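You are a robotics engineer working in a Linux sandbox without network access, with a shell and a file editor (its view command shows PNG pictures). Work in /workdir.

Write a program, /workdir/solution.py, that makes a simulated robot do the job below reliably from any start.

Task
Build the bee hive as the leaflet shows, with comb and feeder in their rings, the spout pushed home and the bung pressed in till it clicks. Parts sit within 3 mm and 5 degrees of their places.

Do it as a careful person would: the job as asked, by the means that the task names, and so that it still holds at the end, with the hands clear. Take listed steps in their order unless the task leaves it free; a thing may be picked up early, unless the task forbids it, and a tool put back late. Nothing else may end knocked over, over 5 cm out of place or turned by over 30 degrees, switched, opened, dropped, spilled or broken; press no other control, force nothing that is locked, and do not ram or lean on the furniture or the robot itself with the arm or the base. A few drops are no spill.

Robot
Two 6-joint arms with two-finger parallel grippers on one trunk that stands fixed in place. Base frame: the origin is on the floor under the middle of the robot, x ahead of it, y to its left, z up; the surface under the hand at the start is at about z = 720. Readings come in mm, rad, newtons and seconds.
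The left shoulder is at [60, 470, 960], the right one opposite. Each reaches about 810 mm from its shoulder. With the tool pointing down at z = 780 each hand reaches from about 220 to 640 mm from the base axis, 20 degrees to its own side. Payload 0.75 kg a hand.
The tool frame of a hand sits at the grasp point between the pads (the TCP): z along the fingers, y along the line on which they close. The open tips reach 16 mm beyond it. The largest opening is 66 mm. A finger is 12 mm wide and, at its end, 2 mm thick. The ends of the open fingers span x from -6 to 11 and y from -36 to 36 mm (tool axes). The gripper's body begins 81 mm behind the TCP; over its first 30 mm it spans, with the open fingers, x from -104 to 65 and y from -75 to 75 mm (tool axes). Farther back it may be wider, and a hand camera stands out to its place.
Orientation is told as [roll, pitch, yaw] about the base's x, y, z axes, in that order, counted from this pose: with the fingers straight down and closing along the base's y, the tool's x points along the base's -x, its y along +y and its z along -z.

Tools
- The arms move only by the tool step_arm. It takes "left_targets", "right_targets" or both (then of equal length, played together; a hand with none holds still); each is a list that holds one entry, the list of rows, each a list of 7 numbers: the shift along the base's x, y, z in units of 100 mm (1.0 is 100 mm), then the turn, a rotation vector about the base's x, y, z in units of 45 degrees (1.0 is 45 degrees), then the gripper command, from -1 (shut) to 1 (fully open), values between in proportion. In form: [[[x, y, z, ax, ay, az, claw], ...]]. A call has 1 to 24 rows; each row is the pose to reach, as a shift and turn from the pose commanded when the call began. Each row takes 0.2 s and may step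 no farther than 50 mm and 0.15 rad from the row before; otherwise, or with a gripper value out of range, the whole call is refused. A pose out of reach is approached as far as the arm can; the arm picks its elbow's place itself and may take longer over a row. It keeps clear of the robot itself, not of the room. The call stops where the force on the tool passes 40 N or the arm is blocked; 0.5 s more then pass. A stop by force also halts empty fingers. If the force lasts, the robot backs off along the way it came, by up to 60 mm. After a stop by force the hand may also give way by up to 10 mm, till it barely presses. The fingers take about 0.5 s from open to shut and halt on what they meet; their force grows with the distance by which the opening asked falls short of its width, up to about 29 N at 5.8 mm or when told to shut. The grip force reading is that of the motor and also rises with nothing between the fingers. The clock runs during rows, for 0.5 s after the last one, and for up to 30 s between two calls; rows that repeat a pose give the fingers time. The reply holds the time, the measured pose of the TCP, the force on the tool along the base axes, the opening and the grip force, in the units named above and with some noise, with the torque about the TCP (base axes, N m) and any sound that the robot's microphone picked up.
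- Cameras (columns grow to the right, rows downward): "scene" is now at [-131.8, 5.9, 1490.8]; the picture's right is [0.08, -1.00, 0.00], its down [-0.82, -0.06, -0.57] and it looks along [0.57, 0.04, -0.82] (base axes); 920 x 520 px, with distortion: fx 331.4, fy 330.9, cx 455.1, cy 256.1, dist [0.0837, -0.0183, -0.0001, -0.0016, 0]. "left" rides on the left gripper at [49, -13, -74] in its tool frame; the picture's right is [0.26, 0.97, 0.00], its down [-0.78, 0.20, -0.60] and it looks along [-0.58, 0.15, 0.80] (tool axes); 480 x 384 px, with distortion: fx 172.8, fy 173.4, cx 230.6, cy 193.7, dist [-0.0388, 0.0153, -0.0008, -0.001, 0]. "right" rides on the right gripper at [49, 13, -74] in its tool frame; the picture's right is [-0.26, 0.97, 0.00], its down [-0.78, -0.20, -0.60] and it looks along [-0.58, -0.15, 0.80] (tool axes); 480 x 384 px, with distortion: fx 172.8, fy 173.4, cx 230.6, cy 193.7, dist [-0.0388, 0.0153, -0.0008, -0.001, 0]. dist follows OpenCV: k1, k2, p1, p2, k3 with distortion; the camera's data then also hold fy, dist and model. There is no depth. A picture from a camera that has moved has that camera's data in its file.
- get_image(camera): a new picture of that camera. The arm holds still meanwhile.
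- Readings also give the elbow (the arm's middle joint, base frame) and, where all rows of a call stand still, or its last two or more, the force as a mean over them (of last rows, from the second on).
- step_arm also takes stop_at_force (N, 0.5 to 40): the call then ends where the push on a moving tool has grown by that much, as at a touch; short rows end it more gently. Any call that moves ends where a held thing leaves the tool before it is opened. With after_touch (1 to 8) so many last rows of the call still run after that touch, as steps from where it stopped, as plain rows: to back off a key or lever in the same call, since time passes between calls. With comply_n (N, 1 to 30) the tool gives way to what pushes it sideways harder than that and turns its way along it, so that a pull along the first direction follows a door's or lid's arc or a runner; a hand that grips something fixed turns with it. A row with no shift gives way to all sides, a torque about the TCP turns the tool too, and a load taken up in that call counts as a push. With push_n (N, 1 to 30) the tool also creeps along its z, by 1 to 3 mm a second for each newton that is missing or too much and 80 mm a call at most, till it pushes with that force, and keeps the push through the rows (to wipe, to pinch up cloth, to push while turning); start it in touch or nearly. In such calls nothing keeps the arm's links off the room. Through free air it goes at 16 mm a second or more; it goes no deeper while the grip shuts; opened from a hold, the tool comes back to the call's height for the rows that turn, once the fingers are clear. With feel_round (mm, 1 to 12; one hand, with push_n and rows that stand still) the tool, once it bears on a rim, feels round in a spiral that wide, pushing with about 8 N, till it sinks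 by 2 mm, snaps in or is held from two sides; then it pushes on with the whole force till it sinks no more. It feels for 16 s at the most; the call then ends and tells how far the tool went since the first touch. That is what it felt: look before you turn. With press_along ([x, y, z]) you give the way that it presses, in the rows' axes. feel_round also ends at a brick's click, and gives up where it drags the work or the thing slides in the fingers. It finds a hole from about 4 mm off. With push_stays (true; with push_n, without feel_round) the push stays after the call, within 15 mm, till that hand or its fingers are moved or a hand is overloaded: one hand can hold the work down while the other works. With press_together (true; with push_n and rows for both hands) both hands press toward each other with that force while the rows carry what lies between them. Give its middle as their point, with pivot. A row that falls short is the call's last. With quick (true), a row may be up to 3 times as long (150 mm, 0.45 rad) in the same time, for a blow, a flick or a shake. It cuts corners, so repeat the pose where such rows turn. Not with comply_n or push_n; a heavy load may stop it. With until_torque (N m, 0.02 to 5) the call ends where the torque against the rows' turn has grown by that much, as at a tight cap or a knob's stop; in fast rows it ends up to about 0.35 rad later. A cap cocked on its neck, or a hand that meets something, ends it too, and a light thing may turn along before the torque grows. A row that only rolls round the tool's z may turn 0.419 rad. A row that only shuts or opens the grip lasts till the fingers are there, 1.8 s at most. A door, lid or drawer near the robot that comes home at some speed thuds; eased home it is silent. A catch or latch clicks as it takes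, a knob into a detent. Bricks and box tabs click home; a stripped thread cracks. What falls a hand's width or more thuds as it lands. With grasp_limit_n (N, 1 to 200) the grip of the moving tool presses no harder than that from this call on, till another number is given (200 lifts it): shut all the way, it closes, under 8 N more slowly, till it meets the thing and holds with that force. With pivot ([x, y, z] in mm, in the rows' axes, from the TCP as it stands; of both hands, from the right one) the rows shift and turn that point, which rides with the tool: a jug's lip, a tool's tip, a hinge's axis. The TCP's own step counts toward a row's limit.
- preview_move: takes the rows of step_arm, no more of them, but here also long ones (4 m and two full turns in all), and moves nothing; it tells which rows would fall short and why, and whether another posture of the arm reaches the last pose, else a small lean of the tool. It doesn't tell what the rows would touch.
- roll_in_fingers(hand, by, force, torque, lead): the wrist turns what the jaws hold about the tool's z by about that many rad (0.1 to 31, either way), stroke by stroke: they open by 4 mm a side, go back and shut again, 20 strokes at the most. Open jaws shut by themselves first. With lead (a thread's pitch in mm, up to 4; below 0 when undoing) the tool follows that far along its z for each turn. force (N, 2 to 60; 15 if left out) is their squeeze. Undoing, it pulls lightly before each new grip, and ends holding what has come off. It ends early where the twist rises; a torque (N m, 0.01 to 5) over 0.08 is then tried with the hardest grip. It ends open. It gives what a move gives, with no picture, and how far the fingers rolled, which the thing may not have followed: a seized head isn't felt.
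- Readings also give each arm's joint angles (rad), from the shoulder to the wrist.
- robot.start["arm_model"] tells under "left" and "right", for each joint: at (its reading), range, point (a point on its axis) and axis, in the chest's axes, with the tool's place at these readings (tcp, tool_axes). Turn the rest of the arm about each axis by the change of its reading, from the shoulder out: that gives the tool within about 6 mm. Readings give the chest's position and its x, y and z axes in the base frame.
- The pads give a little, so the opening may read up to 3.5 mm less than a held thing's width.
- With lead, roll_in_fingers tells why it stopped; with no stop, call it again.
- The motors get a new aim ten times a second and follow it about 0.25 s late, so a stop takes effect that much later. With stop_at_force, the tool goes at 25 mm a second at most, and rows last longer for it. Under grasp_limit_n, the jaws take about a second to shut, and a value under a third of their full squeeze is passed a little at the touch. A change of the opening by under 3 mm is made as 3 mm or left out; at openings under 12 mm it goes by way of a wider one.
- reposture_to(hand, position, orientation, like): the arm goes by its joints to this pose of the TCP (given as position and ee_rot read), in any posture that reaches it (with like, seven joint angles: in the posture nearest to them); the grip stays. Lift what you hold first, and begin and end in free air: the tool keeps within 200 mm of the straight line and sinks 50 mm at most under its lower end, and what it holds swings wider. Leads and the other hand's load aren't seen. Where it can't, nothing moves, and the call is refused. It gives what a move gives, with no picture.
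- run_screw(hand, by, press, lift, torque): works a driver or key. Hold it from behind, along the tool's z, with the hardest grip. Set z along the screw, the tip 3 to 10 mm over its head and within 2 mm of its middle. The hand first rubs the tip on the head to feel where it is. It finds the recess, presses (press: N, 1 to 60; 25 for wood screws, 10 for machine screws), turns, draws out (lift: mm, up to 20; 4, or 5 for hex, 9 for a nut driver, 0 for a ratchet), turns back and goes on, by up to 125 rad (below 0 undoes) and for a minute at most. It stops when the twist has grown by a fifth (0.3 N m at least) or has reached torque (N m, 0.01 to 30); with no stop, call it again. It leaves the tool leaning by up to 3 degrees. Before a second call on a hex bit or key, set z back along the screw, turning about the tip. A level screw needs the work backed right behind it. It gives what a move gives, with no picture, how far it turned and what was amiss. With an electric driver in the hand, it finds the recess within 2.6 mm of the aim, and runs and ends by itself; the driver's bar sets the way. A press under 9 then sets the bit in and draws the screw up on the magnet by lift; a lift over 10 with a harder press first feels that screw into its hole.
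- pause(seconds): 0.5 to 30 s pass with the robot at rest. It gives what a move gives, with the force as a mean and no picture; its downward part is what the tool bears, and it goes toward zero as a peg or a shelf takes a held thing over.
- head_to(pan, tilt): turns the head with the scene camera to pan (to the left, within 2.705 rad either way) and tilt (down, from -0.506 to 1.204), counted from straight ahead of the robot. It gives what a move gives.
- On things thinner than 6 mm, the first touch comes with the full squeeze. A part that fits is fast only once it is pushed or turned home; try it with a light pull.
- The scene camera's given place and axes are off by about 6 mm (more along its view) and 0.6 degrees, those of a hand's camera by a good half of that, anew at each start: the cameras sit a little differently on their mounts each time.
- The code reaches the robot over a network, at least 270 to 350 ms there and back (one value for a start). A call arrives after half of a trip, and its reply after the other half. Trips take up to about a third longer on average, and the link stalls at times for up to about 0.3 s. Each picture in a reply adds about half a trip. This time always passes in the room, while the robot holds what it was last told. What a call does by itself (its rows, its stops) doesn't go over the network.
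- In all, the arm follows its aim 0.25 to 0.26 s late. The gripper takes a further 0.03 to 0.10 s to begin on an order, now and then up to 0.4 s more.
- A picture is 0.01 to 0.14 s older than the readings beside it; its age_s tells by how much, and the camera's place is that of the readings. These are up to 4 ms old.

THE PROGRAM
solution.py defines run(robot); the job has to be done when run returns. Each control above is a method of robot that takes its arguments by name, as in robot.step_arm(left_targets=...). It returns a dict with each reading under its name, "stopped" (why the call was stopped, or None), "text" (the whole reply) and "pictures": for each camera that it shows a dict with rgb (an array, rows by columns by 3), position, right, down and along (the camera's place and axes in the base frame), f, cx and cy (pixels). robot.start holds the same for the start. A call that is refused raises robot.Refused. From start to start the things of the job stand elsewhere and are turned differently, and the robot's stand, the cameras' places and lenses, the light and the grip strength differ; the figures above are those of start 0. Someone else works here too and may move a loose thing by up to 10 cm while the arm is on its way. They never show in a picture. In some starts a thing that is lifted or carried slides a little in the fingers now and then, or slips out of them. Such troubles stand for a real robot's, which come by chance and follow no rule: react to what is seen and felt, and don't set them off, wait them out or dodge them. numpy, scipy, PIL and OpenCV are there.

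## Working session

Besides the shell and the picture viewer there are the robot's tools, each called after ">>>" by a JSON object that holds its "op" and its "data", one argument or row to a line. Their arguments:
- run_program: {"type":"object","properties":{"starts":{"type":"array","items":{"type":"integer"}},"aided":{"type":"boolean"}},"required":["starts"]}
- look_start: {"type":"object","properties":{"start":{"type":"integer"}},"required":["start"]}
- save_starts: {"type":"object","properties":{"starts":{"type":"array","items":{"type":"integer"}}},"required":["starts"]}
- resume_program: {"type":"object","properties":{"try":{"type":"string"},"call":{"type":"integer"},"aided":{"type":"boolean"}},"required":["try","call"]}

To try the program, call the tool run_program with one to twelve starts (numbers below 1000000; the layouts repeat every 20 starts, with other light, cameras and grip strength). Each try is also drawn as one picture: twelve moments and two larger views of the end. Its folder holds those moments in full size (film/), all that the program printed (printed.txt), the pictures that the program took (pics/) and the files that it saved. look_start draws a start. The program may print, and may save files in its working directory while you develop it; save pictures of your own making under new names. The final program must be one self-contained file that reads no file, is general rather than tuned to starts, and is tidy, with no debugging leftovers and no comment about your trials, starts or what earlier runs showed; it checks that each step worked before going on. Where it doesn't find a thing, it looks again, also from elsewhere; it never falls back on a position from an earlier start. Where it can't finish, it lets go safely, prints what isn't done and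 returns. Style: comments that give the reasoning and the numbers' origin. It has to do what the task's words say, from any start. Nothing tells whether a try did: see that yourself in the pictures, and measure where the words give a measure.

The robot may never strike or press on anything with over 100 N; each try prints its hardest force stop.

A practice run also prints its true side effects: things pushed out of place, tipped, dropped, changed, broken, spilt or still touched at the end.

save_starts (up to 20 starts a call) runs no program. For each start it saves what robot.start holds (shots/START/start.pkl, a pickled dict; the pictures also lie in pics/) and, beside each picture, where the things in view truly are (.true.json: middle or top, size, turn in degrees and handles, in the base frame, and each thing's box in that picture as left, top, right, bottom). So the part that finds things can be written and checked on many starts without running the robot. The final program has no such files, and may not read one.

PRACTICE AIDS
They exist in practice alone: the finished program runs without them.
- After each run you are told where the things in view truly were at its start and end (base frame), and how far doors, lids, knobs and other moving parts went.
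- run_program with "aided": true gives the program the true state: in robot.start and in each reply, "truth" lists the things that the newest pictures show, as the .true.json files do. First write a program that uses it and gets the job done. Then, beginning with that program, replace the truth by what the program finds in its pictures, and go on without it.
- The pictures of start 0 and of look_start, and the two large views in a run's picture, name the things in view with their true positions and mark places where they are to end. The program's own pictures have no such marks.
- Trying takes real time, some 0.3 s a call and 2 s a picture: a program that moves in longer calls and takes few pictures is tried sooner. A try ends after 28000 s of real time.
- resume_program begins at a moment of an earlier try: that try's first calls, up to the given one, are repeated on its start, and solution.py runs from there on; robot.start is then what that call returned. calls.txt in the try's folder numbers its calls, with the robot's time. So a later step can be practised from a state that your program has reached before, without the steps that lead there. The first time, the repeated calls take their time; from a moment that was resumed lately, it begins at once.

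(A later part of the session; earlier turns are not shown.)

>>> {"op": "run_program", "data": {
  "starts": [306,308,310,311,312,313,314,315,316,317,318,319],
  "aided": true
}}

```text
start 306: the program ran to its end; ended at 818 s after 362 calls; force stops 0; side effects: none; picture: runs/038_start306/film.png
truly, at the start (base frame, mm): hive floor middle [534.0, -65.0, 738.0], turned -77.0 degrees; wax comb middle [597.0, 294.0, 744.0], turned 86.0 degrees; blue brood frame middle [360.0, 377.0, 762.0], turned 7.0 degrees; entrance spout middle [410.0, 174.0, 739.0], turned -89.0 degrees; green riser frame middle [572.0, 172.0, 756.0], turned -89.0 degrees; yellow honey frame middle [558.0, -261.0, 753.0], turned -94.0 degrees; yellow honey frame middle [389.0, -394.0, 753.0], turned 80.0 degrees; orange feeder middle [346.0, -280.0, 742.0], turned -75.0 degrees; hive lid middle [549.0, -421.0, 744.0], turned -94.0 degrees; cork bung middle [386.0, -99.0, 734.0], turned -8.0 degrees; honey board middle [479.0, -336.0, 735.0], turned -94.0 degrees; brood board middle [496.0, 251.0, 735.0], turned -89.0 degrees
truly, at the end (base frame, mm): hive floor middle [396.0, -36.0, 738.0], turned -145.0 degrees; blue brood frame middle [405.0, -48.0, 781.0], turned -145.0 degrees; entrance spout middle [366.0, 8.0, 768.0], turned -145.0 degrees; green riser frame middle [405.0, -48.0, 834.0], turned -145.0 degrees; yellow honey frame middle [405.0, -47.0, 876.0], turned -145.0 degrees; yellow honey frame middle [405.0, -48.0, 916.0], turned -145.0 degrees; hive lid middle [405.0, -48.0, 947.0], turned 35.0 degrees; cork bung middle [405.0, -48.0, 949.0], turned 51.0 degrees; corn mill crank middle [510.0, -729.0, 905.0], turned to -0.0 degrees (shut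 0.0, open 360.0); honey board middle [479.0, -336.0, 735.0], turned -94.0 degrees
truly, parts that move: corn mill crank turns from 0 (shut) to 360 (open) degrees: -0 at the start, -0 to -0 on the way, -0 at the end
The hive is built.
real 1029 s, cpu 69 s, calls 362 | [361]   miss bung [-0.1  0.1 -0.5] 0.26

start 308: the program ran to its end; ended at 809 s after 362 calls; force stops 0; side effects: none; picture: runs/038_start308/film.png
truly, at the start (base frame, mm): hive floor middle [511.0, -92.0, 738.0], turned 154.0 degrees; wax comb middle [570.0, 260.0, 744.0], turned -120.0 degrees; blue brood frame middle [396.0, 310.0, 763.0], turned 171.0 degrees; entrance spout middle [390.0, 149.0, 739.0], turned -99.0 degrees; green riser frame middle [553.0, 141.0, 756.0], turned 161.0 degrees; yellow honey frame middle [571.0, -332.0, 753.0], turned -88.0 degrees; yellow honey frame middle [420.0, -498.0, 753.0], turned -88.0 degrees; orange feeder middle [678.0, -165.0, 734.0], turned 82.0 degrees; hive lid middle [586.0, -553.0, 744.0], turned 3.0 degrees; cork bung middle [329.0, -109.0, 734.0], turned -179.0 degrees; brood board middle [488.0, 211.0, 735.0], turned -99.0 degrees; honey board middle [499.0, -415.0, 735.0], turned -88.0 degrees
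truly, at the end (base frame, mm): hive floor middle [399.0, -90.0, 738.0], turned -145.0 degrees; blue brood frame middle [408.0, -102.0, 781.0], turned -145.0 degrees; entrance spout middle [368.0, -46.0, 768.0], turned -145.0 degrees; green riser frame middle [408.0, -102.0, 834.0], turned -145.0 degrees; yellow honey frame middle [408.0, -103.0, 916.0], turned -145.0 degrees; yellow honey frame middle [408.0, -102.0, 876.0], turned 35.0 degrees; hive lid middle [408.0, -103.0, 947.0], turned 35.0 degrees; cork bung middle [408.0, -103.0, 949.0], turned -179.0 degrees; corn mill crank middle [510.0, -779.0, 905.0], turned to -0.0 degrees (shut 0.0, open 360.0); honey board middle [499.0, -415.0, 735.0], turned -88.0 degrees
truly, parts that move: corn mill crank turns from 0 (shut) to 360 (open) degrees: -0 at the start, -0 to -0 on the way, -0 at the end; mailer left inner wall turns from 90 (shut) to 0 (open) degrees: 0 at the start, 0 to 0 on the way, 0 at the end; mailer right inner wall turns from 90 (shut) to 0 (open) degrees: 0 at the start, 0 to 0 on the way, 0 at the end; mailer right outer wall turns from 90 (shut) to 0 (open) degrees: 0 at the start, 0 to 0 on the way, 0 at the end
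The hive is built.
real 942 s, cpu 74 s, calls 362 | [361]   miss bung [ 0.1 -0.1 -0.3] 0.18

start 310: the program ran to its end; ended at 905 s after 397 calls; force stops 0; side effects: none; picture: runs/038_start310/film.png
truly, at the start (base frame, mm): hive floor middle [489.0, -2.0, 738.0], turned 86.0 degrees; wax comb middle [579.0, 328.0, 744.0], turned 156.0 degrees; blue brood frame middle [411.0, 319.0, 763.0], turned 11.0 degrees; entrance spout middle [400.0, 193.0, 739.0], turned -90.0 degrees; green riser frame middle [523.0, 153.0, 756.0], turned -180.0 degrees; yellow honey frame middle [565.0, -234.0, 753.0], turned -88.0 degrees; yellow honey frame middle [379.0, -440.0, 753.0], turned 86.0 degrees; orange feeder middle [326.0, -67.0, 734.0], turned -73.0 degrees; hive lid middle [570.0, -394.0, 744.0], turned -88.0 degrees; cork bung middle [382.0, -187.0, 742.0], turned 116.0 degrees; brood board middle [487.0, 269.0, 735.0], turned -90.0 degrees; honey board middle [492.0, -316.0, 735.0], turned -88.0 degrees
truly, at the end (base frame, mm): hive floor middle [405.0, -18.0, 738.0], turned -147.0 degrees; blue brood frame middle [413.0, -30.0, 781.0], turned -147.0 degrees; entrance spout middle [375.0, 27.0, 768.0], turned -147.0 degrees; green riser frame middle [412.0, -30.0, 834.0], turned -147.0 degrees; yellow honey frame middle [412.0, -30.0, 876.0], turned 32.0 degrees; yellow honey frame middle [412.0, -30.0, 916.0], turned -148.0 degrees; hive lid middle [411.0, -30.0, 947.0], turned 32.0 degrees; cork bung middle [411.0, -30.0, 949.0], turned 36.0 degrees; corn mill crank middle [510.0, -729.0, 905.0], turned to -0.0 degrees (shut 0.0, open 360.0); honey board middle [492.0, -316.0, 735.0], turned -88.0 degrees
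truly, parts that move: corn mill crank turns from 0 (shut) to 360 (open) degrees: -0 at the start, -0 to -0 on the way, -0 at the end
The hive is built.
real 1115 s, cpu 90 s, calls 397 | [396]   miss bung [-0.   0.1 -0.2] 0.17

start 311: the program ran to its end; ended at 836 s after 386 calls; force stops 0; side effects: none; picture: runs/038_start311/film.png
truly, at the start (base frame, mm): hive floor middle [549.0, -8.0, 738.0], turned 87.0 degrees; wax comb middle [592.0, 303.0, 744.0], turned 57.0 degrees; blue brood frame middle [536.0, 427.0, 761.0], turned -85.0 degrees; entrance spout middle [422.0, 162.0, 739.0], turned -85.0 degrees; green riser frame middle [584.0, 171.0, 756.0], turned -85.0 degrees; yellow honey frame middle [506.0, -248.0, 753.0], turned 179.0 degrees; yellow honey frame middle [413.0, -403.0, 753.0], turned -88.0 degrees; orange feeder middle [417.0, -86.0, 734.0], turned 120.0 degrees; hive lid middle [572.0, -489.0, 742.0], turned -10.0 degrees; cork bung middle [636.0, -129.0, 734.0], turned 94.0 degrees; honey board middle [494.0, -320.0, 735.0], turned -88.0 degrees; brood board middle [502.0, 244.0, 735.0], turned -85.0 degrees
truly, at the end (base frame, mm): hive floor middle [409.0, -30.0, 738.0], turned -145.0 degrees; blue brood frame middle [417.0, -43.0, 781.0], turned -144.0 degrees; entrance spout middle [378.0, 13.0, 768.0], turned -144.0 degrees; green riser frame middle [417.0, -43.0, 834.0], turned -145.0 degrees; yellow honey frame middle [416.0, -43.0, 876.0], turned -145.0 degrees; yellow honey frame middle [416.0, -44.0, 916.0], turned 35.0 degrees; hive lid middle [416.0, -45.0, 947.0], turned 35.0 degrees; cork bung middle [416.0, -44.0, 949.0], turned 94.0 degrees; corn mill crank middle [510.0,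 -729.0, 905.0], turned to -0.0 degrees (shut 0.0, open 360.0)
truly, parts that move: corn mill crank turns from 0 (shut) to 360 (open) degrees: -0 at the start, -0 to -0 on the way, -0 at the end
Setback: the right arm stopped in row 24 (right hand): the held thing left the tool; the commanded pose is now the measured one
Setback: the second yellow frame is not where it was
The hive is built.
real 1030 s, cpu 80 s, calls 386 | [385]   miss bung [ 0.   0.1 -0.6] 0.15

start 312: the program ran to its end; ended at 799 s after 205 calls; force stops 0; side effects: hive feeder on the floor; picture: runs/038_start312/film.png
truly, at the start (base frame, mm): hive floor middle [553.0, -52.0, 738.0], turned -80.0 degrees; wax comb middle [628.0, 258.0, 744.0], turned 99.0 degrees; blue brood frame middle [412.0, 363.0, 762.0], turned 93.0 degrees; entrance spout middle [425.0, 120.0, 739.0], turned -91.0 degrees; green riser frame middle [587.0, 113.0, 756.0], turned -91.0 degrees; yellow honey frame middle [402.0, -293.0, 753.0], turned 161.0 degrees; yellow honey frame middle [398.0, -559.0, 753.0], turned 87.0 degrees; orange feeder middle [366.0, -121.0, 734.0], turned 28.0 degrees; hive lid middle [563.0, -482.0, 744.0], turned -90.0 degrees; cork bung middle [565.0, -191.0, 734.0], turned -162.0 degrees; honey board middle [487.0, -403.0, 735.0], turned -90.0 degrees; brood board middle [513.0, 194.0, 735.0], turned -91.0 degrees; corn mill crank middle [510.0, -779.0, 905.0], turned to -0.0 degrees (shut 0.0, open 360.0)
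truly, at the end (base frame, mm): hive floor middle [493.0, -86.0, 738.0], turned -80.0 degrees; wax comb middle [628.0, 258.0, 744.0], turned 99.0 degrees; blue brood frame middle [412.0, 363.0, 762.0], turned 93.0 degrees; entrance spout middle [425.0, 120.0, 739.0], turned -91.0 degrees; green riser frame middle [587.0, 113.0, 756.0], turned -91.0 degrees; yellow honey frame middle [402.0, -293.0, 753.0], turned 161.0 degrees; yellow honey frame middle [398.0, -559.0, 753.0], turned 87.0 degrees; hive lid middle [563.0, -482.0, 744.0], turned -90.0 degrees; cork bung middle [565.0, -191.0, 734.0], turned -162.0 degrees; honey board middle [487.0, -403.0, 735.0], turned -90.0 degrees; corn mill crank middle [510.0, -779.0, 905.0], turned to -0.0 degrees (shut 0.0, open 360.0)
truly, parts that move: corn mill crank turns from 0 (shut) to 360 (open) degrees: -0 at the start, -0 to -0 on the way, -0 at the end
Setback: the feeder slips from the fingers
Setback: the feeder is nowhere to be seen
Setback: the feeder is nowhere to be seen
Setback: the feeder is nowhere to be seen
Setback: the feeder is nowhere to be seen
Setback: the feeder is nowhere to be seen
Not done: making room, the floor, the comb, the blue frame, the spout, the green frame, the first yellow frame, the second yellow frame, the feeder, the lid, the bung
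real 913 s, cpu 311 s, calls 205 | [203] SETBACK the feeder is nowhere to be seen

start 313: the program ran to its end; ended at 905 s after 389 calls; force stops 0; side effects: none; picture: runs/038_start313/film.png
truly, at the start (base frame, mm): hive floor middle [414.0, -176.0, 738.0], turned 90.0 degrees; wax comb middle [523.0, 247.0, 744.0], turned -92.0 degrees; blue brood frame middle [341.0, 245.0, 763.0], turned -70.0 degrees; entrance spout middle [364.0, 50.0, 739.0], turned -88.0 degrees; green riser frame middle [526.0, 50.0, 756.0], turned -88.0 degrees; yellow honey frame middle [494.0, -348.0, 753.0], turned -84.0 degrees; yellow honey frame middle [351.0, -580.0, 753.0], turned 119.0 degrees; orange feeder middle [389.0, -382.0, 742.0], turned -119.0 degrees; hive lid middle [511.0, -508.0, 744.0], turned -84.0 degrees; cork bung middle [297.0, -143.0, 734.0], turned 76.0 degrees; brood board middle [449.0, 128.0, 735.0], turned -88.0 degrees; honey board middle [428.0, -436.0, 735.0], turned -84.0 degrees
truly, at the end (base frame, mm): hive floor middle [353.0, -144.0, 738.0], turned -148.0 degrees; blue brood frame middle [361.0, -157.0, 781.0], turned -147.0 degrees; entrance spout middle [324.0, -99.0, 768.0], turned -147.0 degrees; green riser frame middle [361.0, -157.0, 834.0], turned -147.0 degrees; yellow honey frame middle [361.0, -157.0, 916.0], turned 32.0 degrees; yellow honey frame middle [361.0, -157.0, 876.0], turned -147.0 degrees; hive lid middle [361.0, -157.0, 947.0], turned 32.0 degrees; cork bung middle [361.0, -157.0, 949.0], turned 116.0 degrees; honey board middle [428.0, -436.0, 735.0], turned -84.0 degrees; corn mill crank middle [460.0, -829.0, 905.0], turned to -0.0 degrees (shut 0.0, open 360.0)
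truly, parts that move: corn mill crank turns from 0 (shut) to 360 (open) degrees: -0 at the start, -0 to -0 on the way, -0 at the end
Setback: the blue frame is not seated
The hive is built.
real 1016 s, cpu 81 s, calls 389 | [388]   miss bung [-0.  -0.1 -0.4] 0.17

start 314: the program ran to its end; ended at 911 s after 405 calls; force stops 0; side effects: none; picture: runs/038_start314/film.png
truly, at the start (base frame, mm): hive floor middle [511.0, 12.0, 738.0], turned 142.0 degrees; wax comb middle [615.0, 411.0, 744.0], turned -91.0 degrees; blue brood frame middle [491.0, 430.0, 763.0], turned 74.0 degrees; entrance spout middle [450.0, 258.0, 739.0], turned -91.0 degrees; green riser frame middle [605.0, 221.0, 756.0], turned 85.0 degrees; yellow honey frame middle [492.0, -217.0, 753.0], turned -36.0 degrees; yellow honey frame middle [431.0, -408.0, 753.0], turned -139.0 degrees; orange feeder middle [373.0, 30.0, 734.0], turned 90.0 degrees; hive lid middle [625.0, -425.0, 743.0], turned 11.0 degrees; cork bung middle [374.0, 86.0, 734.0], turned 54.0 degrees; honey board middle [545.0, -265.0, 735.0], turned -90.0 degrees; brood board middle [538.0, 332.0, 735.0], turned -91.0 degrees
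truly, at the end (base frame, mm): hive floor middle [450.0, 44.0, 738.0], turned -144.0 degrees; blue brood frame middle [459.0, 32.0, 781.0], turned -144.0 degrees; entrance spout middle [418.0, 88.0, 768.0], turned -144.0 degrees; green riser frame middle [459.0, 33.0, 834.0], turned 36.0 degrees; yellow honey frame middle [459.0, 34.0, 916.0], turned 37.0 degrees; yellow honey frame middle [459.0, 33.0, 876.0], turned 37.0 degrees; hive lid middle [459.0, 35.0, 947.0], turned 37.0 degrees; cork bung middle [459.0, 35.0, 949.0], turned 94.0 degrees; corn mill crank middle [560.0, -679.0, 905.0], turned to -0.0 degrees (shut 0.0, open 360.0)
truly, parts that move: corn mill crank turns from 0 (shut) to 360 (open) degrees: -0 at the start, -0 to -0 on the way, -0 at the end
Setback: the spout is not seated
The hive is built.
real 1114 s, cpu 90 s, calls 405 | [404]   miss bung [-0.1  0.  -0.3] 0.23

start 315: the program ran to its end; ended at 846 s after 380 calls; force stops 0; side effects: none; picture: runs/038_start315/film.png
truly, at the start (base frame, mm): hive floor middle [487.0, -39.0, 738.0], turned 60.0 degrees; wax comb middle [596.0, 345.0, 744.0], turned 102.0 degrees; blue brood frame middle [377.0, 354.0, 763.0], turned 82.0 degrees; entrance spout middle [413.0, 171.0, 739.0], turned -95.0 degrees; green riser frame middle [534.0, 182.0, 756.0], turned -71.0 degrees; yellow honey frame middle [569.0, -243.0, 753.0], turned -91.0 degrees; yellow honey frame middle [370.0, -353.0, 753.0], turned -20.0 degrees; orange feeder middle [368.0, -225.0, 742.0], turned 84.0 degrees; hive lid middle [566.0, -403.0, 744.0], turned -91.0 degrees; cork bung middle [343.0, -134.0, 734.0], turned -167.0 degrees; honey board middle [493.0, -322.0, 735.0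], turned -91.0 degrees; brood board middle [505.0, 239.0, 735.0], turned -95.0 degrees
truly, at the end (base frame, mm): hive floor middle [410.0, -34.0, 738.0], turned -153.0 degrees; blue brood frame middle [417.0, -48.0, 781.0], turned -153.0 degrees; entrance spout middle [386.0, 13.0, 768.0], turned -153.0 degrees; green riser frame middle [417.0, -48.0, 834.0], turned -153.0 degrees; yellow honey frame middle [416.0, -49.0, 876.0], turned 26.0 degrees; yellow honey frame middle [416.0, -49.0, 916.0], turned 26.0 degrees; hive lid middle [417.0, -49.0, 947.0], turned 26.0 degrees; cork bung middle [417.0, -49.0, 949.0], turned -147.0 degrees; corn mill crank middle [510.0, -729.0, 905.0], turned to -0.0 degrees (shut 0.0, open 360.0); honey board middle [493.0, -322.0, 735.0], turned -91.0 degrees
truly, parts that move: corn mill crank turns from 0 (shut) to 360 (open) degrees: -0 at the start, -0 to -0 on the way, -0 at the end
The hive is built.
real 995 s, cpu 72 s, calls 380 | [379]   miss bung [-0.1  0.1 -0.6] 0.80

start 316: the program ran to its end; ended at 837 s after 364 calls; force stops 0; side effects: none; picture: runs/038_start316/film.png
truly, at the start (base frame, mm): hive floor middle [542.0, 76.0, 738.0], turned -97.0 degrees; wax comb middle [585.0, 377.0, 744.0], turned 110.0 degrees; blue brood frame middle [463.0, 426.0, 763.0], turned 6.0 degrees; entrance spout middle [382.0, 264.0, 739.0], turned -95.0 degrees; green riser frame middle [497.0, 267.0, 756.0], turned 84.0 degrees; yellow honey frame middle [563.0, -100.0, 753.0], turned 157.0 degrees; yellow honey frame middle [390.0, -316.0, 753.0], turned -94.0 degrees; orange feeder middle [415.0, -164.0, 742.0], turned 168.0 degrees; hive lid middle [589.0, -348.0, 742.0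], turned -168.0 degrees; cork bung middle [306.0, -128.0, 734.0], turned -55.0 degrees; honey board middle [505.0, -175.0, 735.0], turned -92.0 degrees; brood board middle [475.0, 331.0, 735.0], turned -95.0 degrees
truly, at the end (base frame, mm): hive floor middle [408.0, 91.0, 738.0], turned -141.0 degrees; blue brood frame middle [418.0, 79.0, 781.0], turned -141.0 degrees; entrance spout middle [375.0, 132.0, 768.0], turned -141.0 degrees; green riser frame middle [418.0, 78.0, 834.0], turned 39.0 degrees; yellow honey frame middle [419.0, 79.0, 876.0], turned -141.0 degrees; yellow honey frame middle [419.0, 79.0, 916.0], turned 39.0 degrees; hive lid middle [419.0, 79.0, 947.0], turned 39.0 degrees; cork bung middle [419.0, 79.0, 949.0], turned -15.0 degrees; corn mill crank middle [510.0, -629.0, 905.0], turned to -0.0 degrees (shut 0.0, open 360.0); brood board middle [475.0, 331.0, 735.0], turned -95.0 degrees
truly, parts that move: corn mill crank turns from 0 (shut) to 360 (open) degrees: -0 at the start, -0 to -0 on the way, -0 at the end
Setback: no clear way for the right arm
The hive is built.
real 972 s, cpu 74 s, calls 364 | [363]   miss bung [0.4 0.4 0.3] 0.48

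start 317: the program ran to its end; ended at 807 s after 362 calls; force stops 0; side effects: none; picture: runs/038_start317/film.png
truly, at the start (base frame, mm): hive floor middle [507.0, -79.0, 738.0], turned 89.0 degrees; wax comb middle [579.0, 233.0, 744.0], turned -5.0 degrees; blue brood frame middle [472.0, 339.0, 763.0], turned 2.0 degrees; entrance spout middle [387.0, 139.0, 739.0], turned -97.0 degrees; green riser frame middle [494.0, 92.0, 756.0], turned -103.0 degrees; yellow honey frame middle [566.0, -299.0, 753.0], turned -90.0 degrees; yellow honey frame middle [386.0, -448.0, 753.0], turned -38.0 degrees; orange feeder middle [646.0, -158.0, 734.0], turned 102.0 degrees; hive lid middle [567.0, -459.0, 744.0], turned -90.0 degrees; cork bung middle [447.0, -191.0, 734.0], turned 49.0 degrees; honey board middle [491.0, -379.0, 735.0], turned -90.0 degrees; brood board middle [483.0, 204.0, 735.0], turned -97.0 degrees
truly, at the end (base frame, mm): hive floor middle [400.0, -78.0, 738.0], turned -150.0 degrees; blue brood frame middle [407.0, -92.0, 781.0], turned -150.0 degrees; entrance spout middle [373.0, -32.0, 768.0], turned -150.0 degrees; green riser frame middle [407.0, -91.0, 834.0], turned -150.0 degrees; yellow honey frame middle [408.0, -91.0, 876.0], turned -150.0 degrees; yellow honey frame middle [409.0, -91.0, 916.0], turned 30.0 degrees; hive lid middle [409.0, -92.0, 947.0], turned 30.0 degrees; cork bung middle [409.0, -92.0, 949.0], turned 92.0 degrees; corn mill crank middle [510.0, -779.0, 905.0], turned to -0.0 degrees (shut 0.0, open 360.0); honey board middle [491.0, -379.0, 735.0], turned -90.0 degrees
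truly, parts that move: corn mill crank turns from 0 (shut) to 360 (open) degrees: -0 at the start, -0 to -0 on the way, -0 at the end
The hive is built.
real 994 s, cpu 85 s, calls 362 | [361]   miss bung [-0.2  0.2 -0.3] 0.75

start 318: the program ran to its end; ended at 868 s after 390 calls; force stops 0; side effects: none; picture: runs/038_start318/film.png
truly, at the start (base frame, mm): hive floor middle [420.0, -157.0, 738.0], turned 106.0 degrees; wax comb middle [540.0, 239.0, 744.0], turned 83.0 degrees; blue brood frame middle [408.0, 266.0, 763.0], turned 56.0 degrees; entrance spout middle [341.0, 70.0, 739.0], turned -99.0 degrees; green riser frame middle [475.0, 32.0, 756.0], turned -1.0 degrees; yellow honey frame middle [507.0, -368.0, 753.0], turned -91.0 degrees; yellow honey frame middle [348.0, -591.0, 753.0], turned -164.0 degrees; orange feeder middle [296.0, -336.0, 742.0], turned -108.0 degrees; hive lid middle [504.0, -528.0, 744.0], turned -91.0 degrees; cork bung middle [581.0, -207.0, 734.0], turned -175.0 degrees; brood board middle [439.0, 130.0, 735.0], turned -99.0 degrees; honey board middle [430.0, -447.0, 735.0], turned -91.0 degrees
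truly, at the end (base frame, mm): hive floor middle [352.0, -141.0, 738.0], turned -155.0 degrees; blue brood frame middle [358.0, -155.0, 781.0], turned -155.0 degrees; entrance spout middle [330.0, -92.0, 768.0], turned -156.0 degrees; green riser frame middle [358.0, -154.0, 834.0], turned -155.0 degrees; yellow honey frame middle [359.0, -154.0, 916.0], turned 25.0 degrees; yellow honey frame middle [359.0, -154.0, 876.0], turned -155.0 degrees; hive lid middle [359.0, -153.0, 947.0], turned 25.0 degrees; cork bung middle [359.0, -153.0, 949.0], turned -134.0 degrees; honey board middle [430.0, -447.0, 735.0], turned -91.0 degrees; corn mill crank middle [460.0, -829.0, 905.0], turned to -0.0 degrees (shut 0.0, open 360.0)
truly, parts that move: corn mill crank turns from 0 (shut) to 360 (open) degrees: -0 at the start, -0 to -0 on the way, -0 at the end
Setback: the left arm stopped in row 6 (left hand): the held thing left the tool; the commanded pose is now the measured one
The hive is built.
real 982 s, cpu 74 s, calls 390 | [389]   miss bung [ 0.   0.  -0.5] 0.03

start 319: the program ran to its end; ended at 970 s after 431 calls; force stops 0; side effects: none; picture: runs/038_start319/film.png
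truly, at the start (base frame, mm): hive floor middle [541.0, 11.0, 738.0], turned 91.0 degrees; wax comb middle [598.0, 307.0, 744.0], turned -166.0 degrees; blue brood frame middle [427.0, 382.0, 763.0], turned -18.0 degrees; entrance spout middle [399.0, 187.0, 739.0], turned -93.0 degrees; green riser frame middle [561.0, 174.0, 756.0], turned -93.0 degrees; yellow honey frame middle [570.0, -235.0, 753.0], turned -90.0 degrees; yellow honey frame middle [382.0, -481.0, 752.0], turned 134.0 degrees; orange feeder middle [423.0, -94.0, 734.0], turned 43.0 degrees; hive lid middle [569.0, -420.0, 744.0], turned -179.0 degrees; cork bung middle [587.0, -97.0, 734.0], turned 142.0 degrees; honey board middle [495.0, -315.0, 735.0], turned -90.0 degrees; brood board middle [490.0, 257.0, 735.0], turned -93.0 degrees
truly, at the end (base frame, mm): hive floor middle [403.0, -22.0, 738.0], turned -146.0 degrees; blue brood frame middle [412.0, -35.0, 781.0], turned -146.0 degrees; entrance spout middle [373.0, 22.0, 768.0], turned -146.0 degrees; green riser frame middle [412.0, -35.0, 834.0], turned -146.0 degrees; yellow honey frame middle [412.0, -35.0, 876.0], turned -146.0 degrees; yellow honey frame middle [413.0, -35.0, 916.0], turned -146.0 degrees; hive lid middle [413.0, -34.0, 947.0], turned -146.0 degrees; cork bung middle [413.0, -34.0, 949.0], turned 140.0 degrees; corn mill crank middle [510.0, -729.0, 905.0], turned to -0.0 degrees (shut 0.0, open 360.0); honey board middle [495.0, -315.0, 735.0], turned -90.0 degrees
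truly, parts that move: corn mill crank turns from 0 (shut) to 360 (open) degrees: -0 at the start, -0 to -0 on the way, -0 at the end
Setback: the right arm stopped in row 18 (right hand): the held thing left the tool; the commanded pose is now the measured one
Setback: the feeder slips from the fingers
Setback: the right arm stopped in row 7 (right hand): the held thing left the tool; the commanded pose is now the measured one
The hive is built.
real 1107 s, cpu 95 s, calls 431 | [430]   miss bung [ 0.  -0.1 -0.7] 0.12
```

```bash
cd /workdir/dev; ./sb.sh 038; ./n.sh 038_start312 28 60 all | head -70
```

```text
038_start306: [85] the comb would have to go high over the other hand;
038_start308: 
038_start310: [126] the blue frame would have to go high over the other hand;
038_start311: [56] STOPPED stopped in row 24 (right hand): the held thing left the tool;[56] the right arm stopped in row 24 (right hand): the held thing left the tool;[255] the second yellow frame is not where it was;
038_start312: [43] the feeder slips from the fingers;[84] the feeder is nowhere to be seen;[115] the feeder is nowhere to be seen;[142] the feeder is nowhere to be seen;[171] the feeder is nowhere to be seen;[203] the feeder is nowhere to be seen;
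038_start313: [116] the blue frame is not seated;[129] the blue frame would have to go high over the other hand;
038_start314: [94] the comb would have to go high over the other hand;[204] the spout is not seated;
038_start315: 
038_start316: [62] the comb would have to go high over the other hand;[90] the blue frame would have to go high over the other hand;[279] no clear way for the right arm;
038_start317: 
038_start318: [106] STOPPED stopped in row 6 (left hand): the held thing left the tool;[106] the left arm stopped in row 6 (left hand): the held thing left the tool;[221] no clear way for the left arm;[278] the second yellow frame would have to go high over the other hand;
038_start319: [68] STOPPED stopped in row 18 (right hand): the held thing left the tool;[68] the right arm stopped in row 18 (right hand): the held thing left the tool;[310] the feeder slips from the fingers;[358] STOPPED stopped in row 7 (right hand): the held thing left the tool;[358] the right arm stopped in row 7 (right hand): the held thing left the tool;
[28]   track right feeder ok met 0.61 sc 0.59 sh 1.00 chi 3 r [ 3.2 -1.1 -1. ] [-0.2  0.3 -3.9]
[31]   track right bung ok met 0.61 sc 0.56 sh 1.00 chi 0 r [-0.5  0.8 -0.6] [-0.3  0.2 -1.2]
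[33] === step 1 clear_site t=94 cpu=18
[33] plan feeder right 0.00 G [ 2.  3. 27.] z [ 0.  0. -1.] goal [ 361. -120.  720.]
[33] plan feeder right 0.00 G [ 2.  3. 27.] z [ 0.  0. -1.] goal [ 544. -287.  728.]
[33] plan feeder right 0.00 G [ 2.  3. 27.] z [ 0.  0. -1.] goal [ 529. -347.  728.]
[33] plan feeder left 0.49 G [-1.  1. 27.] z [ 0.25 -0.43 -0.87] goal [484.  73. 728.]
[33] plan feeder right 0.02 G [ 3.  3. 26.] z [-0.13 -0.11 -0.98] goal [ 364. -422.  728.]
[33] plan feeder left 0.58 G [-1.  1. 27.] z [ 0.25 -0.43 -0.87] goal [469. 223. 728.]
[35]   track right feeder ok met 0.63 sc 0.57 sh 1.00 chi 4 r [ 3.1  0.4 -0. ] [-0.7 -0.9  2.3]
[37]   settle right True [-0.4 -1.4 -1.5]
[38]   settle right True [ 0.4 -0.7  0.2]
[39] grip right (0, 200) 31.50 32.80
[42]   track right feeder ok met 0.50 sc 0.26 sh 0.91 chi 0 r [-0.7 -0.9  0.1] [-0.3  0.4 -0. ]
[43] SETBACK the feeder slips from the fingers
[47]   track right feeder FAIL met 0.22 sc 0.11 sh 0.50 chi -1
[47]   track right feeder FAIL met 0.24 sc 0.10 sh 0.51 chi -1
[47]   track right feeder FAIL met 0.22 sc 0.15 sh 0.46 chi -1
[50] grip right (27.6,) 27.40 30.80
[53] === step 1 clear_site t=139 cpu=22
[54] SOUND heard: thud, thud, thud, thud
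[55]   track right feeder FAIL met 0.16 sc 0.05 sh 1.00 chi -1
[55]   search right feeder []
[58]   track left feeder FAIL met 0.12 sc 0.04 sh 1.00 chi -1
[58]   search left feeder []
```

View /workdir/runs/038_start312/film.png

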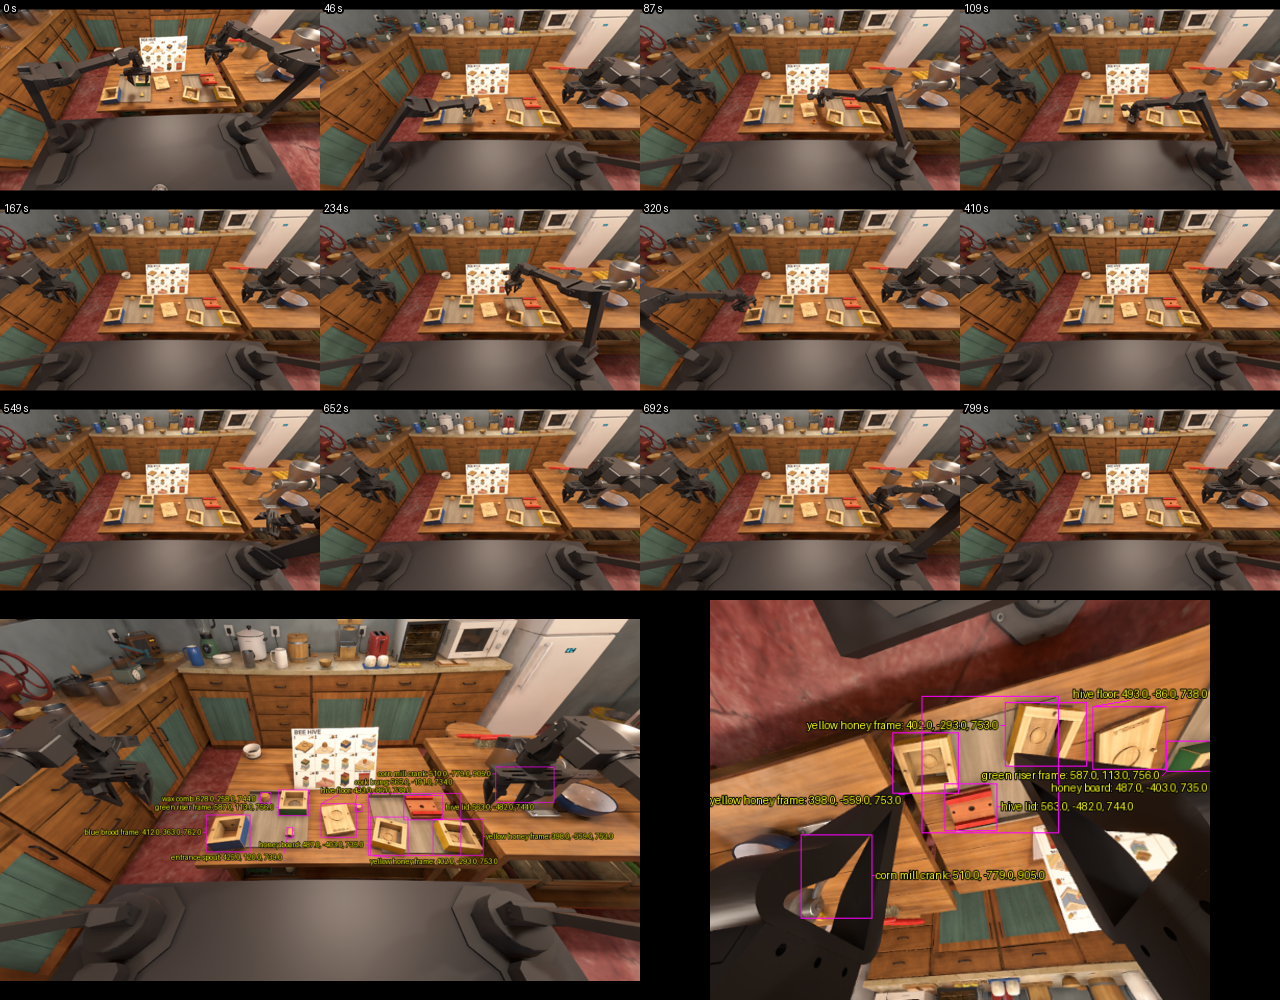

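```bash
cd /workdir/dev; python3 - <<'EOF'
from lib import *
R=Run('038_start312')
for e in R.log:
    if e['kind']=='call' and 38<=e['n']<=55:
        r=e['rep']; k=e['kw']; rows=k.get('right_targets')
        tr=[t for t in r.get('truth',[]) if 'feeder' in t['name']] if isinstance(r.get('truth'),list) else None
        print(e['n'],e['f'],k.get('camera',''),len(rows[0]) if rows else '', 'claw %.2f'%rows[0][-1][6] if rows else '',r.get('right_position'),r.get('right_opening'),r.get('right_gripper_force'),r.get('heard'),[(t['centre'],t.get('size')) for t in tr or []])
ims=[cv2.imread(R.pics[n][1]) for n in (42,47)]
s=cv2.imread(R.pics[53][1]); 
cv2.imwrite('v.png',np.vstack([np.hstack(ims),cv2.resize(s,(960,543))]))
EOF
```

```text
38 step_arm  5 claw 0.61 [366.4, -112.6, 746.5] 52.8 0.0 None [([366.0, -121.0, 734.0], [35.0, 35.0, 28.0])]
39 step_arm  3 claw -1.00 [366.4, -112.9, 746.2] 31.5 32.8 None [([367.0, -121.0, 734.0], [35.0, 35.0, 28.0])]
40 step_arm  5 claw -1.00 [367.0, -113.4, 770.6] 31.5 33.1 None [([367.0, -121.0, 758.0], [35.0, 35.0, 28.0])]
41 step_arm  14 claw -1.00 [551.9, -286.2, 777.4] 31.5 32.8 None [([549.0, -290.0, 765.0], [35.0, 35.0, 28.0])]
42 get_image right   None None None None [([549.0, -290.0, 765.0], [35.0, 35.0, 28.0])]
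43 step_arm  4 claw -1.00 [550.2, -280.3, 761.3] 14.1 32.4 None [([551.0, -284.0, 805.0], [35.0, 35.0, 28.0])]
44 pause    [550.0, -280.2, 761.0] 14.1 33.1 None [([551.0, -284.0, 805.0], [35.0, 35.0, 28.0])]
45 step_arm  6 claw -1.00 [550.4, -279.8, 802.8] 14.1 32.8 None [([551.0, -284.0, 846.0], [35.0, 35.0, 28.0])]
46 step_arm  13 claw -1.00 [364.4, -109.3, 771.5] 14.1 33.2 None [([367.0, -115.0, 815.0], [35.0, 35.0, 28.0])]
47 get_image right   None None None None [([367.0, -115.0, 815.0], [35.0, 35.0, 28.0])]
48 step_arm  4 claw -1.00 [367.8, -112.7, 754.6] 14.1 32.8 None [([371.0, -118.0, 798.0], [35.0, 35.0, 28.0])]
49 step_arm  5 claw -1.00 [367.3, -111.7, 744.6] 14.1 32.9 None [([370.0, -117.0, 788.0], [35.0, 35.0, 28.0])]
50 step_arm  3 claw -0.16 [367.1, -110.4, 743.9] 27.4 30.8 None [([369.0, -116.0, 755.0], [35.0, 35.0, 28.0])]
51 step_arm  5 claw -0.16 [365.8, -110.9, 779.1] 27.4 30.6 None [([368.0, -116.0, 790.0], [35.0, 35.0, 28.0])]
52 step_arm  17 claw -0.16 [284.6, -474.6, 1080.0] 27.4 30.4 None [([285.0, -472.0, 1090.0], [35.0, 35.0, 28.0])]
53 get_image scene   None None None None [([285.0, -472.0, 1090.0], [35.0, 35.0, 28.0])]
54 step_arm  14 claw 1.00 [375.2, -130.9, 798.8] 66.1 0.0 thud, thud, thud, thud [([-1258.0, -2.0, 14.0], [35.0, 35.0, 28.0])]
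55 get_image right   None None None None [([-1258.0, -2.0, 14.0], [35.0, 35.0, 28.0])]
```

View /workdir/dev/v.png

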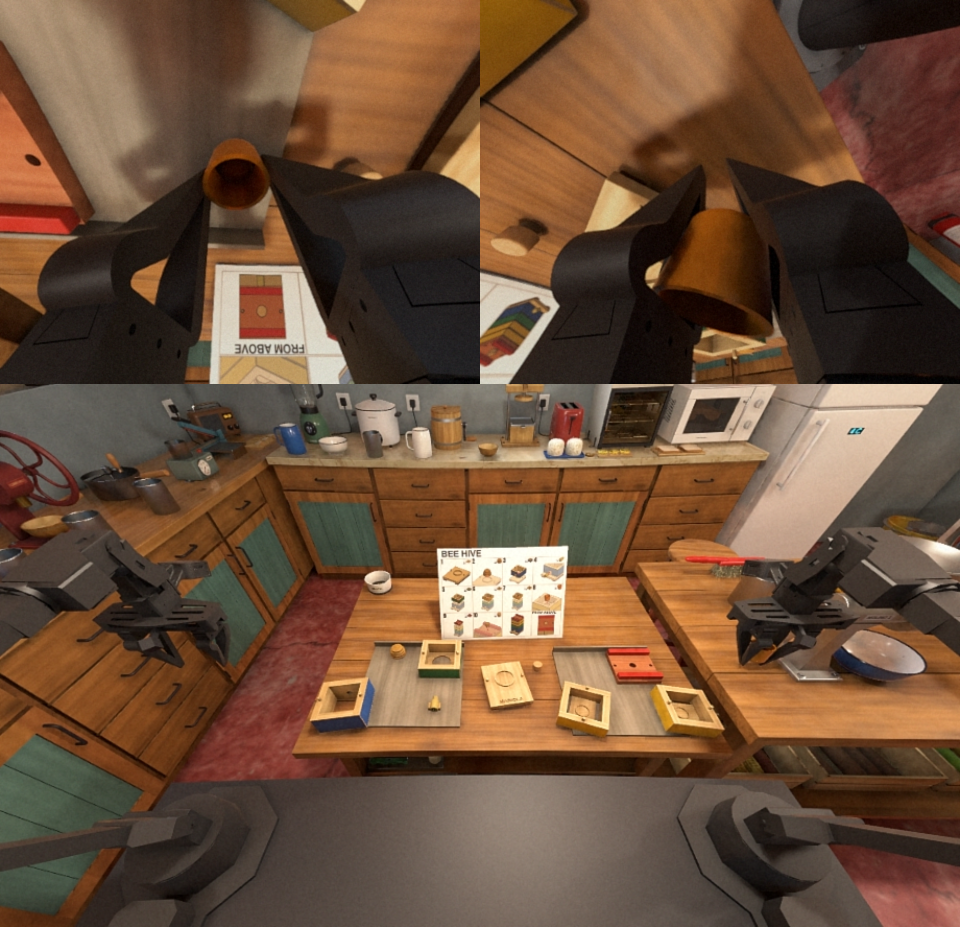

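```bash
cd /workdir; grep -HE "grip (left|right) \([0-9.]+,\)" runs/0{27,28,29,30,36,37,38}*/notes.txt | awk '$NF>2' | sed 's#runs/##; s#/notes.txt##' | head -40; grep -hE "grip (left|right) \([0-9.]+,\)" runs/0{27,28,29,30,36,37,38}*/notes.txt | wc -l; grep -n "opening\[side\] + 1\|opening\[worker\]" src/*.py
```

```text
027_start23:[182] grip left (0,) 45.30 32.90
027_start23:[184] grip left (0,) 45.30 33.40
027_start34:[403] grip left (0,) 45.30 32.70
027_start34:[405] grip left (0,) 45.30 33.00
027_start34:[420] grip left (0,) 45.30 33.30
027_start34:[422] grip left (0,) 45.30 33.10
027_start35:[191] grip left (0,) 45.20 33.20
027_start35:[193] grip left (0,) 45.20 32.90
027_start41:[314] grip right (0,) 45.50 33.10
027_start41:[316] grip right (0,) 45.10 32.50
027_start43:[200] grip right (0,) 44.50 30.00
027_start43:[202] grip right (0,) 44.50 29.70
027_start44:[203] grip right (0,) 44.60 32.50
027_start44:[205] grip right (0,) 44.60 33.40
027_start47:[196] grip right (0,) 45.10 29.20
027_start47:[198] grip right (0,) 45.10 28.70
027_start48:[205] grip right (0,) 44.80 32.40
027_start48:[207] grip right (0,) 44.80 33.20
027_start50:[215] grip right (0,) 45.10 33.10
027_start50:[217] grip right (0,) 45.10 33.40
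027_start51:[187] grip right (0,) 45.10 32.90
027_start51:[189] grip right (0,) 45.10 32.60
027_start52:[212] grip right (0,) 44.30 33.40
027_start52:[214] grip right (0,) 44.30 32.50
028_start54:[196] grip left (0,) 45.50 32.70
028_start54:[198] grip left (0,) 45.20 32.60
028_start55:[191] grip right (0,) 45.30 33.30
028_start55:[193] grip right (0,) 45.30 33.90
028_start57:[285] grip right (0,) 44.30 32.60
028_start57:[287] grip right (0,) 44.30 33.00
028_start58:[172] grip right (0,) 45.10 32.50
028_start58:[174] grip right (0,) 44.30 33.00
028_start59:[211] grip right (0,) 44.50 32.70
028_start59:[213] grip right (0,) 44.50 33.00
028_start60:[172] grip left (0,) 45.10 32.70
028_start60:[174] grip left (0,) 45.10 32.10
028_start61:[174] grip right (0,) 44.60 28.50
028_start61:[176] grip right (0,) 44.60 27.60
028_start62:[157] grip right (0,) 44.20 32.80
028_start62:[159] grip right (0,) 44.20 33.10
1351
src/g_job.py:412:        self.grip(side, min(self.world.opening[side] + 13.5, FULL_OPENING))
src/g_job.py:603:        more = [group for T in tools for group in arm_solids(worker, inverse(worker, T), world.opening[worker] + 13.5)]
src/g_job.py:960:        self.grip(side, min(world.opening[side] + 14, FULL_OPENING))
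src/g_job.py:978:            self.grip(side, min(world.opening[side] + 14, FULL_OPENING))
```

```bash
cd /workdir/dev; ./n.sh 038_start313 104 117 all | tail -22; ./n.sh 038_start314 190 222 | head -40; ./n.sh 038_start316 275 290 | head
```

```text
[105]   track right floor ok met 0.46 sc 0.03 sh 0.20 chi 1 r [-0.7  0.1 -0.8] [ 0.  1. -1.]
[105]   track right blue frame ok met 0.55 sc 0.72 sh 0.93 chi 1 r [0.3 0.7 0.5] [-0.2  0.1  0. ]
[106]   to_go blue frame [-1.1  1.5 10.6]
[107]   to_go blue frame [-2.8 -4.9  1.4]
[108]   to_go blue frame [-1.9 -0.2  1.1]
[109]   track right floor ok met 0.54 sc 0.02 sh 0.18 chi 12 r [-0.9  5.  -1.7] [ 3.4 -3.2  3.4]
[109]   track right blue frame ok met 0.55 sc 0.72 sh 0.93 chi 4 r [0.4 1.1 0.2] [ 0.5 -0.   1.3]
[109]   miss blue frame [ 1.2 -0.6  1.2] 0.83
[110] grip left (31.0,) 30.50 0.10
[112]   track left blue frame ok met 0.54 sc 0.49 sh 0.42 chi 1 r [ 0.3 -1.6 -1.9] [-1.  -0.3 -0.4]
[113]   track right floor ok met 0.67 sc 0.02 sh 0.17 chi 0 r [ 0.8  1.3 -0.3] [ 0.3 -0.5  0.4]
[113]   track right blue frame ok met 0.58 sc 0.68 sh 1.00 chi 2 r [-0.2 -0.4 -0.6] [-0.4  0.4 -0.1]
[116]   track left floor ok met 0.40 sc 0.17 sh 0.48 chi 6 r [1.6 0.4 1.1] [ 1.7  0.4 -0.3]
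[116]   track left blue frame ok met 0.52 sc 0.74 sh 0.95 chi 3 r [ 1.3 -0.1 -0.5] [0.2 0.2 0.2]
[116]   miss blue frame [0.7 0.2 0.6] 179.95
[116] SETBACK the blue frame is not seated
[190]   track right spout FAIL met 0.32 sc 0.25 sh 0.83 chi -1
[190]   track right spout FAIL met 0.32 sc 0.27 sh 0.83 chi -1
[190]   track right spout FAIL met 0.32 sc 0.27 sh 0.83 chi -1
[190]   to_go spout [ 0.1 -0.4  9. ]
[190] plan blue frame left 0.16 G [ -4. -72.  30.] z [ 0.17 -0.   -0.98] goal [462.  35. 746.]
[199] grip left (0,) 45.40 32.10
[201] grip left (0,) 45.10 32.20
[202] grip left (57.1,) 57.10 0.10
[204]   miss spout [-0.  -0.1  2.8] 1.21
[204] SETBACK the spout is not seated
[206]   search scene feeder [(0.32, [513.0, 210.0, 724.0], 1), (0.31, [491.0, 206.0, 724.0], 1)]
[206]   search scene bung [(0.31, [627.0, -134.0, 724.0], 1), (0.3, [628.0, -132.0, 724.0], 1)]
[206] === step 5 ('spout',) t=466 cpu=49
[208]   miss spout [-0.9  0.1 -0.1] 0.44
[208]   to_go spout [-0.9  0.1 -0.1]
[208] plan blue frame left 0.22 G [  4. -72.  30.] z [-0.17  0.   -0.98] goal [461.  35. 746.]
[215] grip left (0,) 45.10 32.40
[217] grip left (0,) 45.10 32.90
[218] grip left (57.1,) 57.10 0.10
[220]   miss spout [ 0.1 -0.   1. ] 0.95
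[222]   search scene feeder [(0.34, [513.0, 210.0, 724.0], 1), (0.33, [491.0, 206.0, 724.0], 1)]
[222]   search scene bung [(0.3, [627.0, -134.0, 724.0], 1), (0.29, [628.0, -132.0, 724.0], 1)]
[222] === step 6 ('green frame',) t=503 cpu=52
[275]   track left first yellow frame FAIL met 0.36 sc 0.03 sh 0.30 chi -1
[275]   miss feeder [3.2 1.1 0.5] 4.68
[279] === step 10 ('lid',) t=645 cpu=57
[279]   miss lid [-134.8 -438.6 -206.3] 28.11
[279] plan lid right 0.26 G [ 3. 49. 34.] z [ 0.  0. -1.] goal [ 589. -347.  725.]
[279] plan lid right 3.68 G [-8. 49. 29.] z [ 0.77 -0.   -0.64] goal [418.  79. 932.]
[279] SETBACK no clear way for the right arm
[280] === step 10 ('lid',) t=645 cpu=57
[282]   miss lid [-134.8 -438.6 -205.9] 28.16
[282] plan lid right 0.26 G [ 3. 49. 34.] z [ 0.  0. -1.] goal [ 589. -347.  726.]
```

```bash
cd /workdir/dev; grep -n "blue frame" ../runs/038_start313/notes.txt | head -8 | cut -c1-150; python3 - <<'EOF'
from lib import *
R=Run('038_start313'); tiles=[]
for e in R.tracks:
    if e['name']=='blue frame' and e['n']<100 and e['ok']:
        w=R.world(e); p=R.pic(e['n']); si=w.sight(p,'blue frame'); sh=SHAPES['blue frame']
        T=e['T']; print(e['n'],e['cam'],heading(w.pose('blue frame')[:3,0]).round(),[round(si.support(T@shift(*sh.centre)@turn(Z,a)@shift(*-sh.centre)),1) for a in (0,90,180,270)], 'eye',inv(T)[:3,3].round())
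        if e['cam']!='scene': tiles.append(cv2.resize(p.rgb[:,:,::-1].astype(np.uint8),None,fx=1.3,fy=1.3))
cv2.imwrite('v.png',np.hstack(tiles[:2]))
EOF
```

```text
4:[6]   search scene blue frame [(0.58, [348.0, 236.0, 724.0], 1), (0.57, [347.0, 235.0, 724.0], 1)]
17:[6]   track scene blue frame ok met 0.71 sc 0.58 sh 1.00 chi 0 r [-0.8  1.9  2.5] [-0.   0.6 -0.5]
26:[8]   track left blue frame FAIL met 0.29 sc 0.21 sh 0.96 chi -1 r [0. 0. 0.] [0. 0. 0.]
27:[8]   search left blue frame [(0.41, [329.0, 245.0, 724.0], 1), (0.35, [330.0, 246.0, 724.0], 1)]
28:[8]   track left blue frame FAIL met 0.35 sc 0.20 sh 0.93 chi -1 r [0. 0. 0.] [0. 0. 0.]
29:[8]   track left blue frame FAIL met 0.35 sc 0.21 sh 0.93 chi -1 r [0. 0. 0.] [0. 0. 0.]
30:[8]   track left blue frame ok met 0.32 sc 0.42 sh 0.91 chi 2 r [-1.5  2.2  1.3] [0.  0.9 5.8]
31:[8]   track left blue frame FAIL met 0.30 sc 0.40 sh 0.98 chi -1 r [0. 0. 0.] [0. 0. 0.]
6 scene 111.0 [np.float32(129.2), np.float32(120.7), np.float32(136.6), np.float32(140.9)] eye [-65. 527. 776.]
8 left 108.0 [np.float32(34.4), np.float32(26.4), np.float32(35.0), np.float32(26.4)] eye [-11. 103. 185.]
8 left -66.0 [np.float32(106.4), np.float32(86.1), np.float32(96.6), np.float32(86.1)] eye [  13. -112.  182.]
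92 left 111.0 [np.float32(46.5), np.float32(39.5), np.float32(46.5), np.float32(39.5)] eye [ -40. -113.  125.]
```

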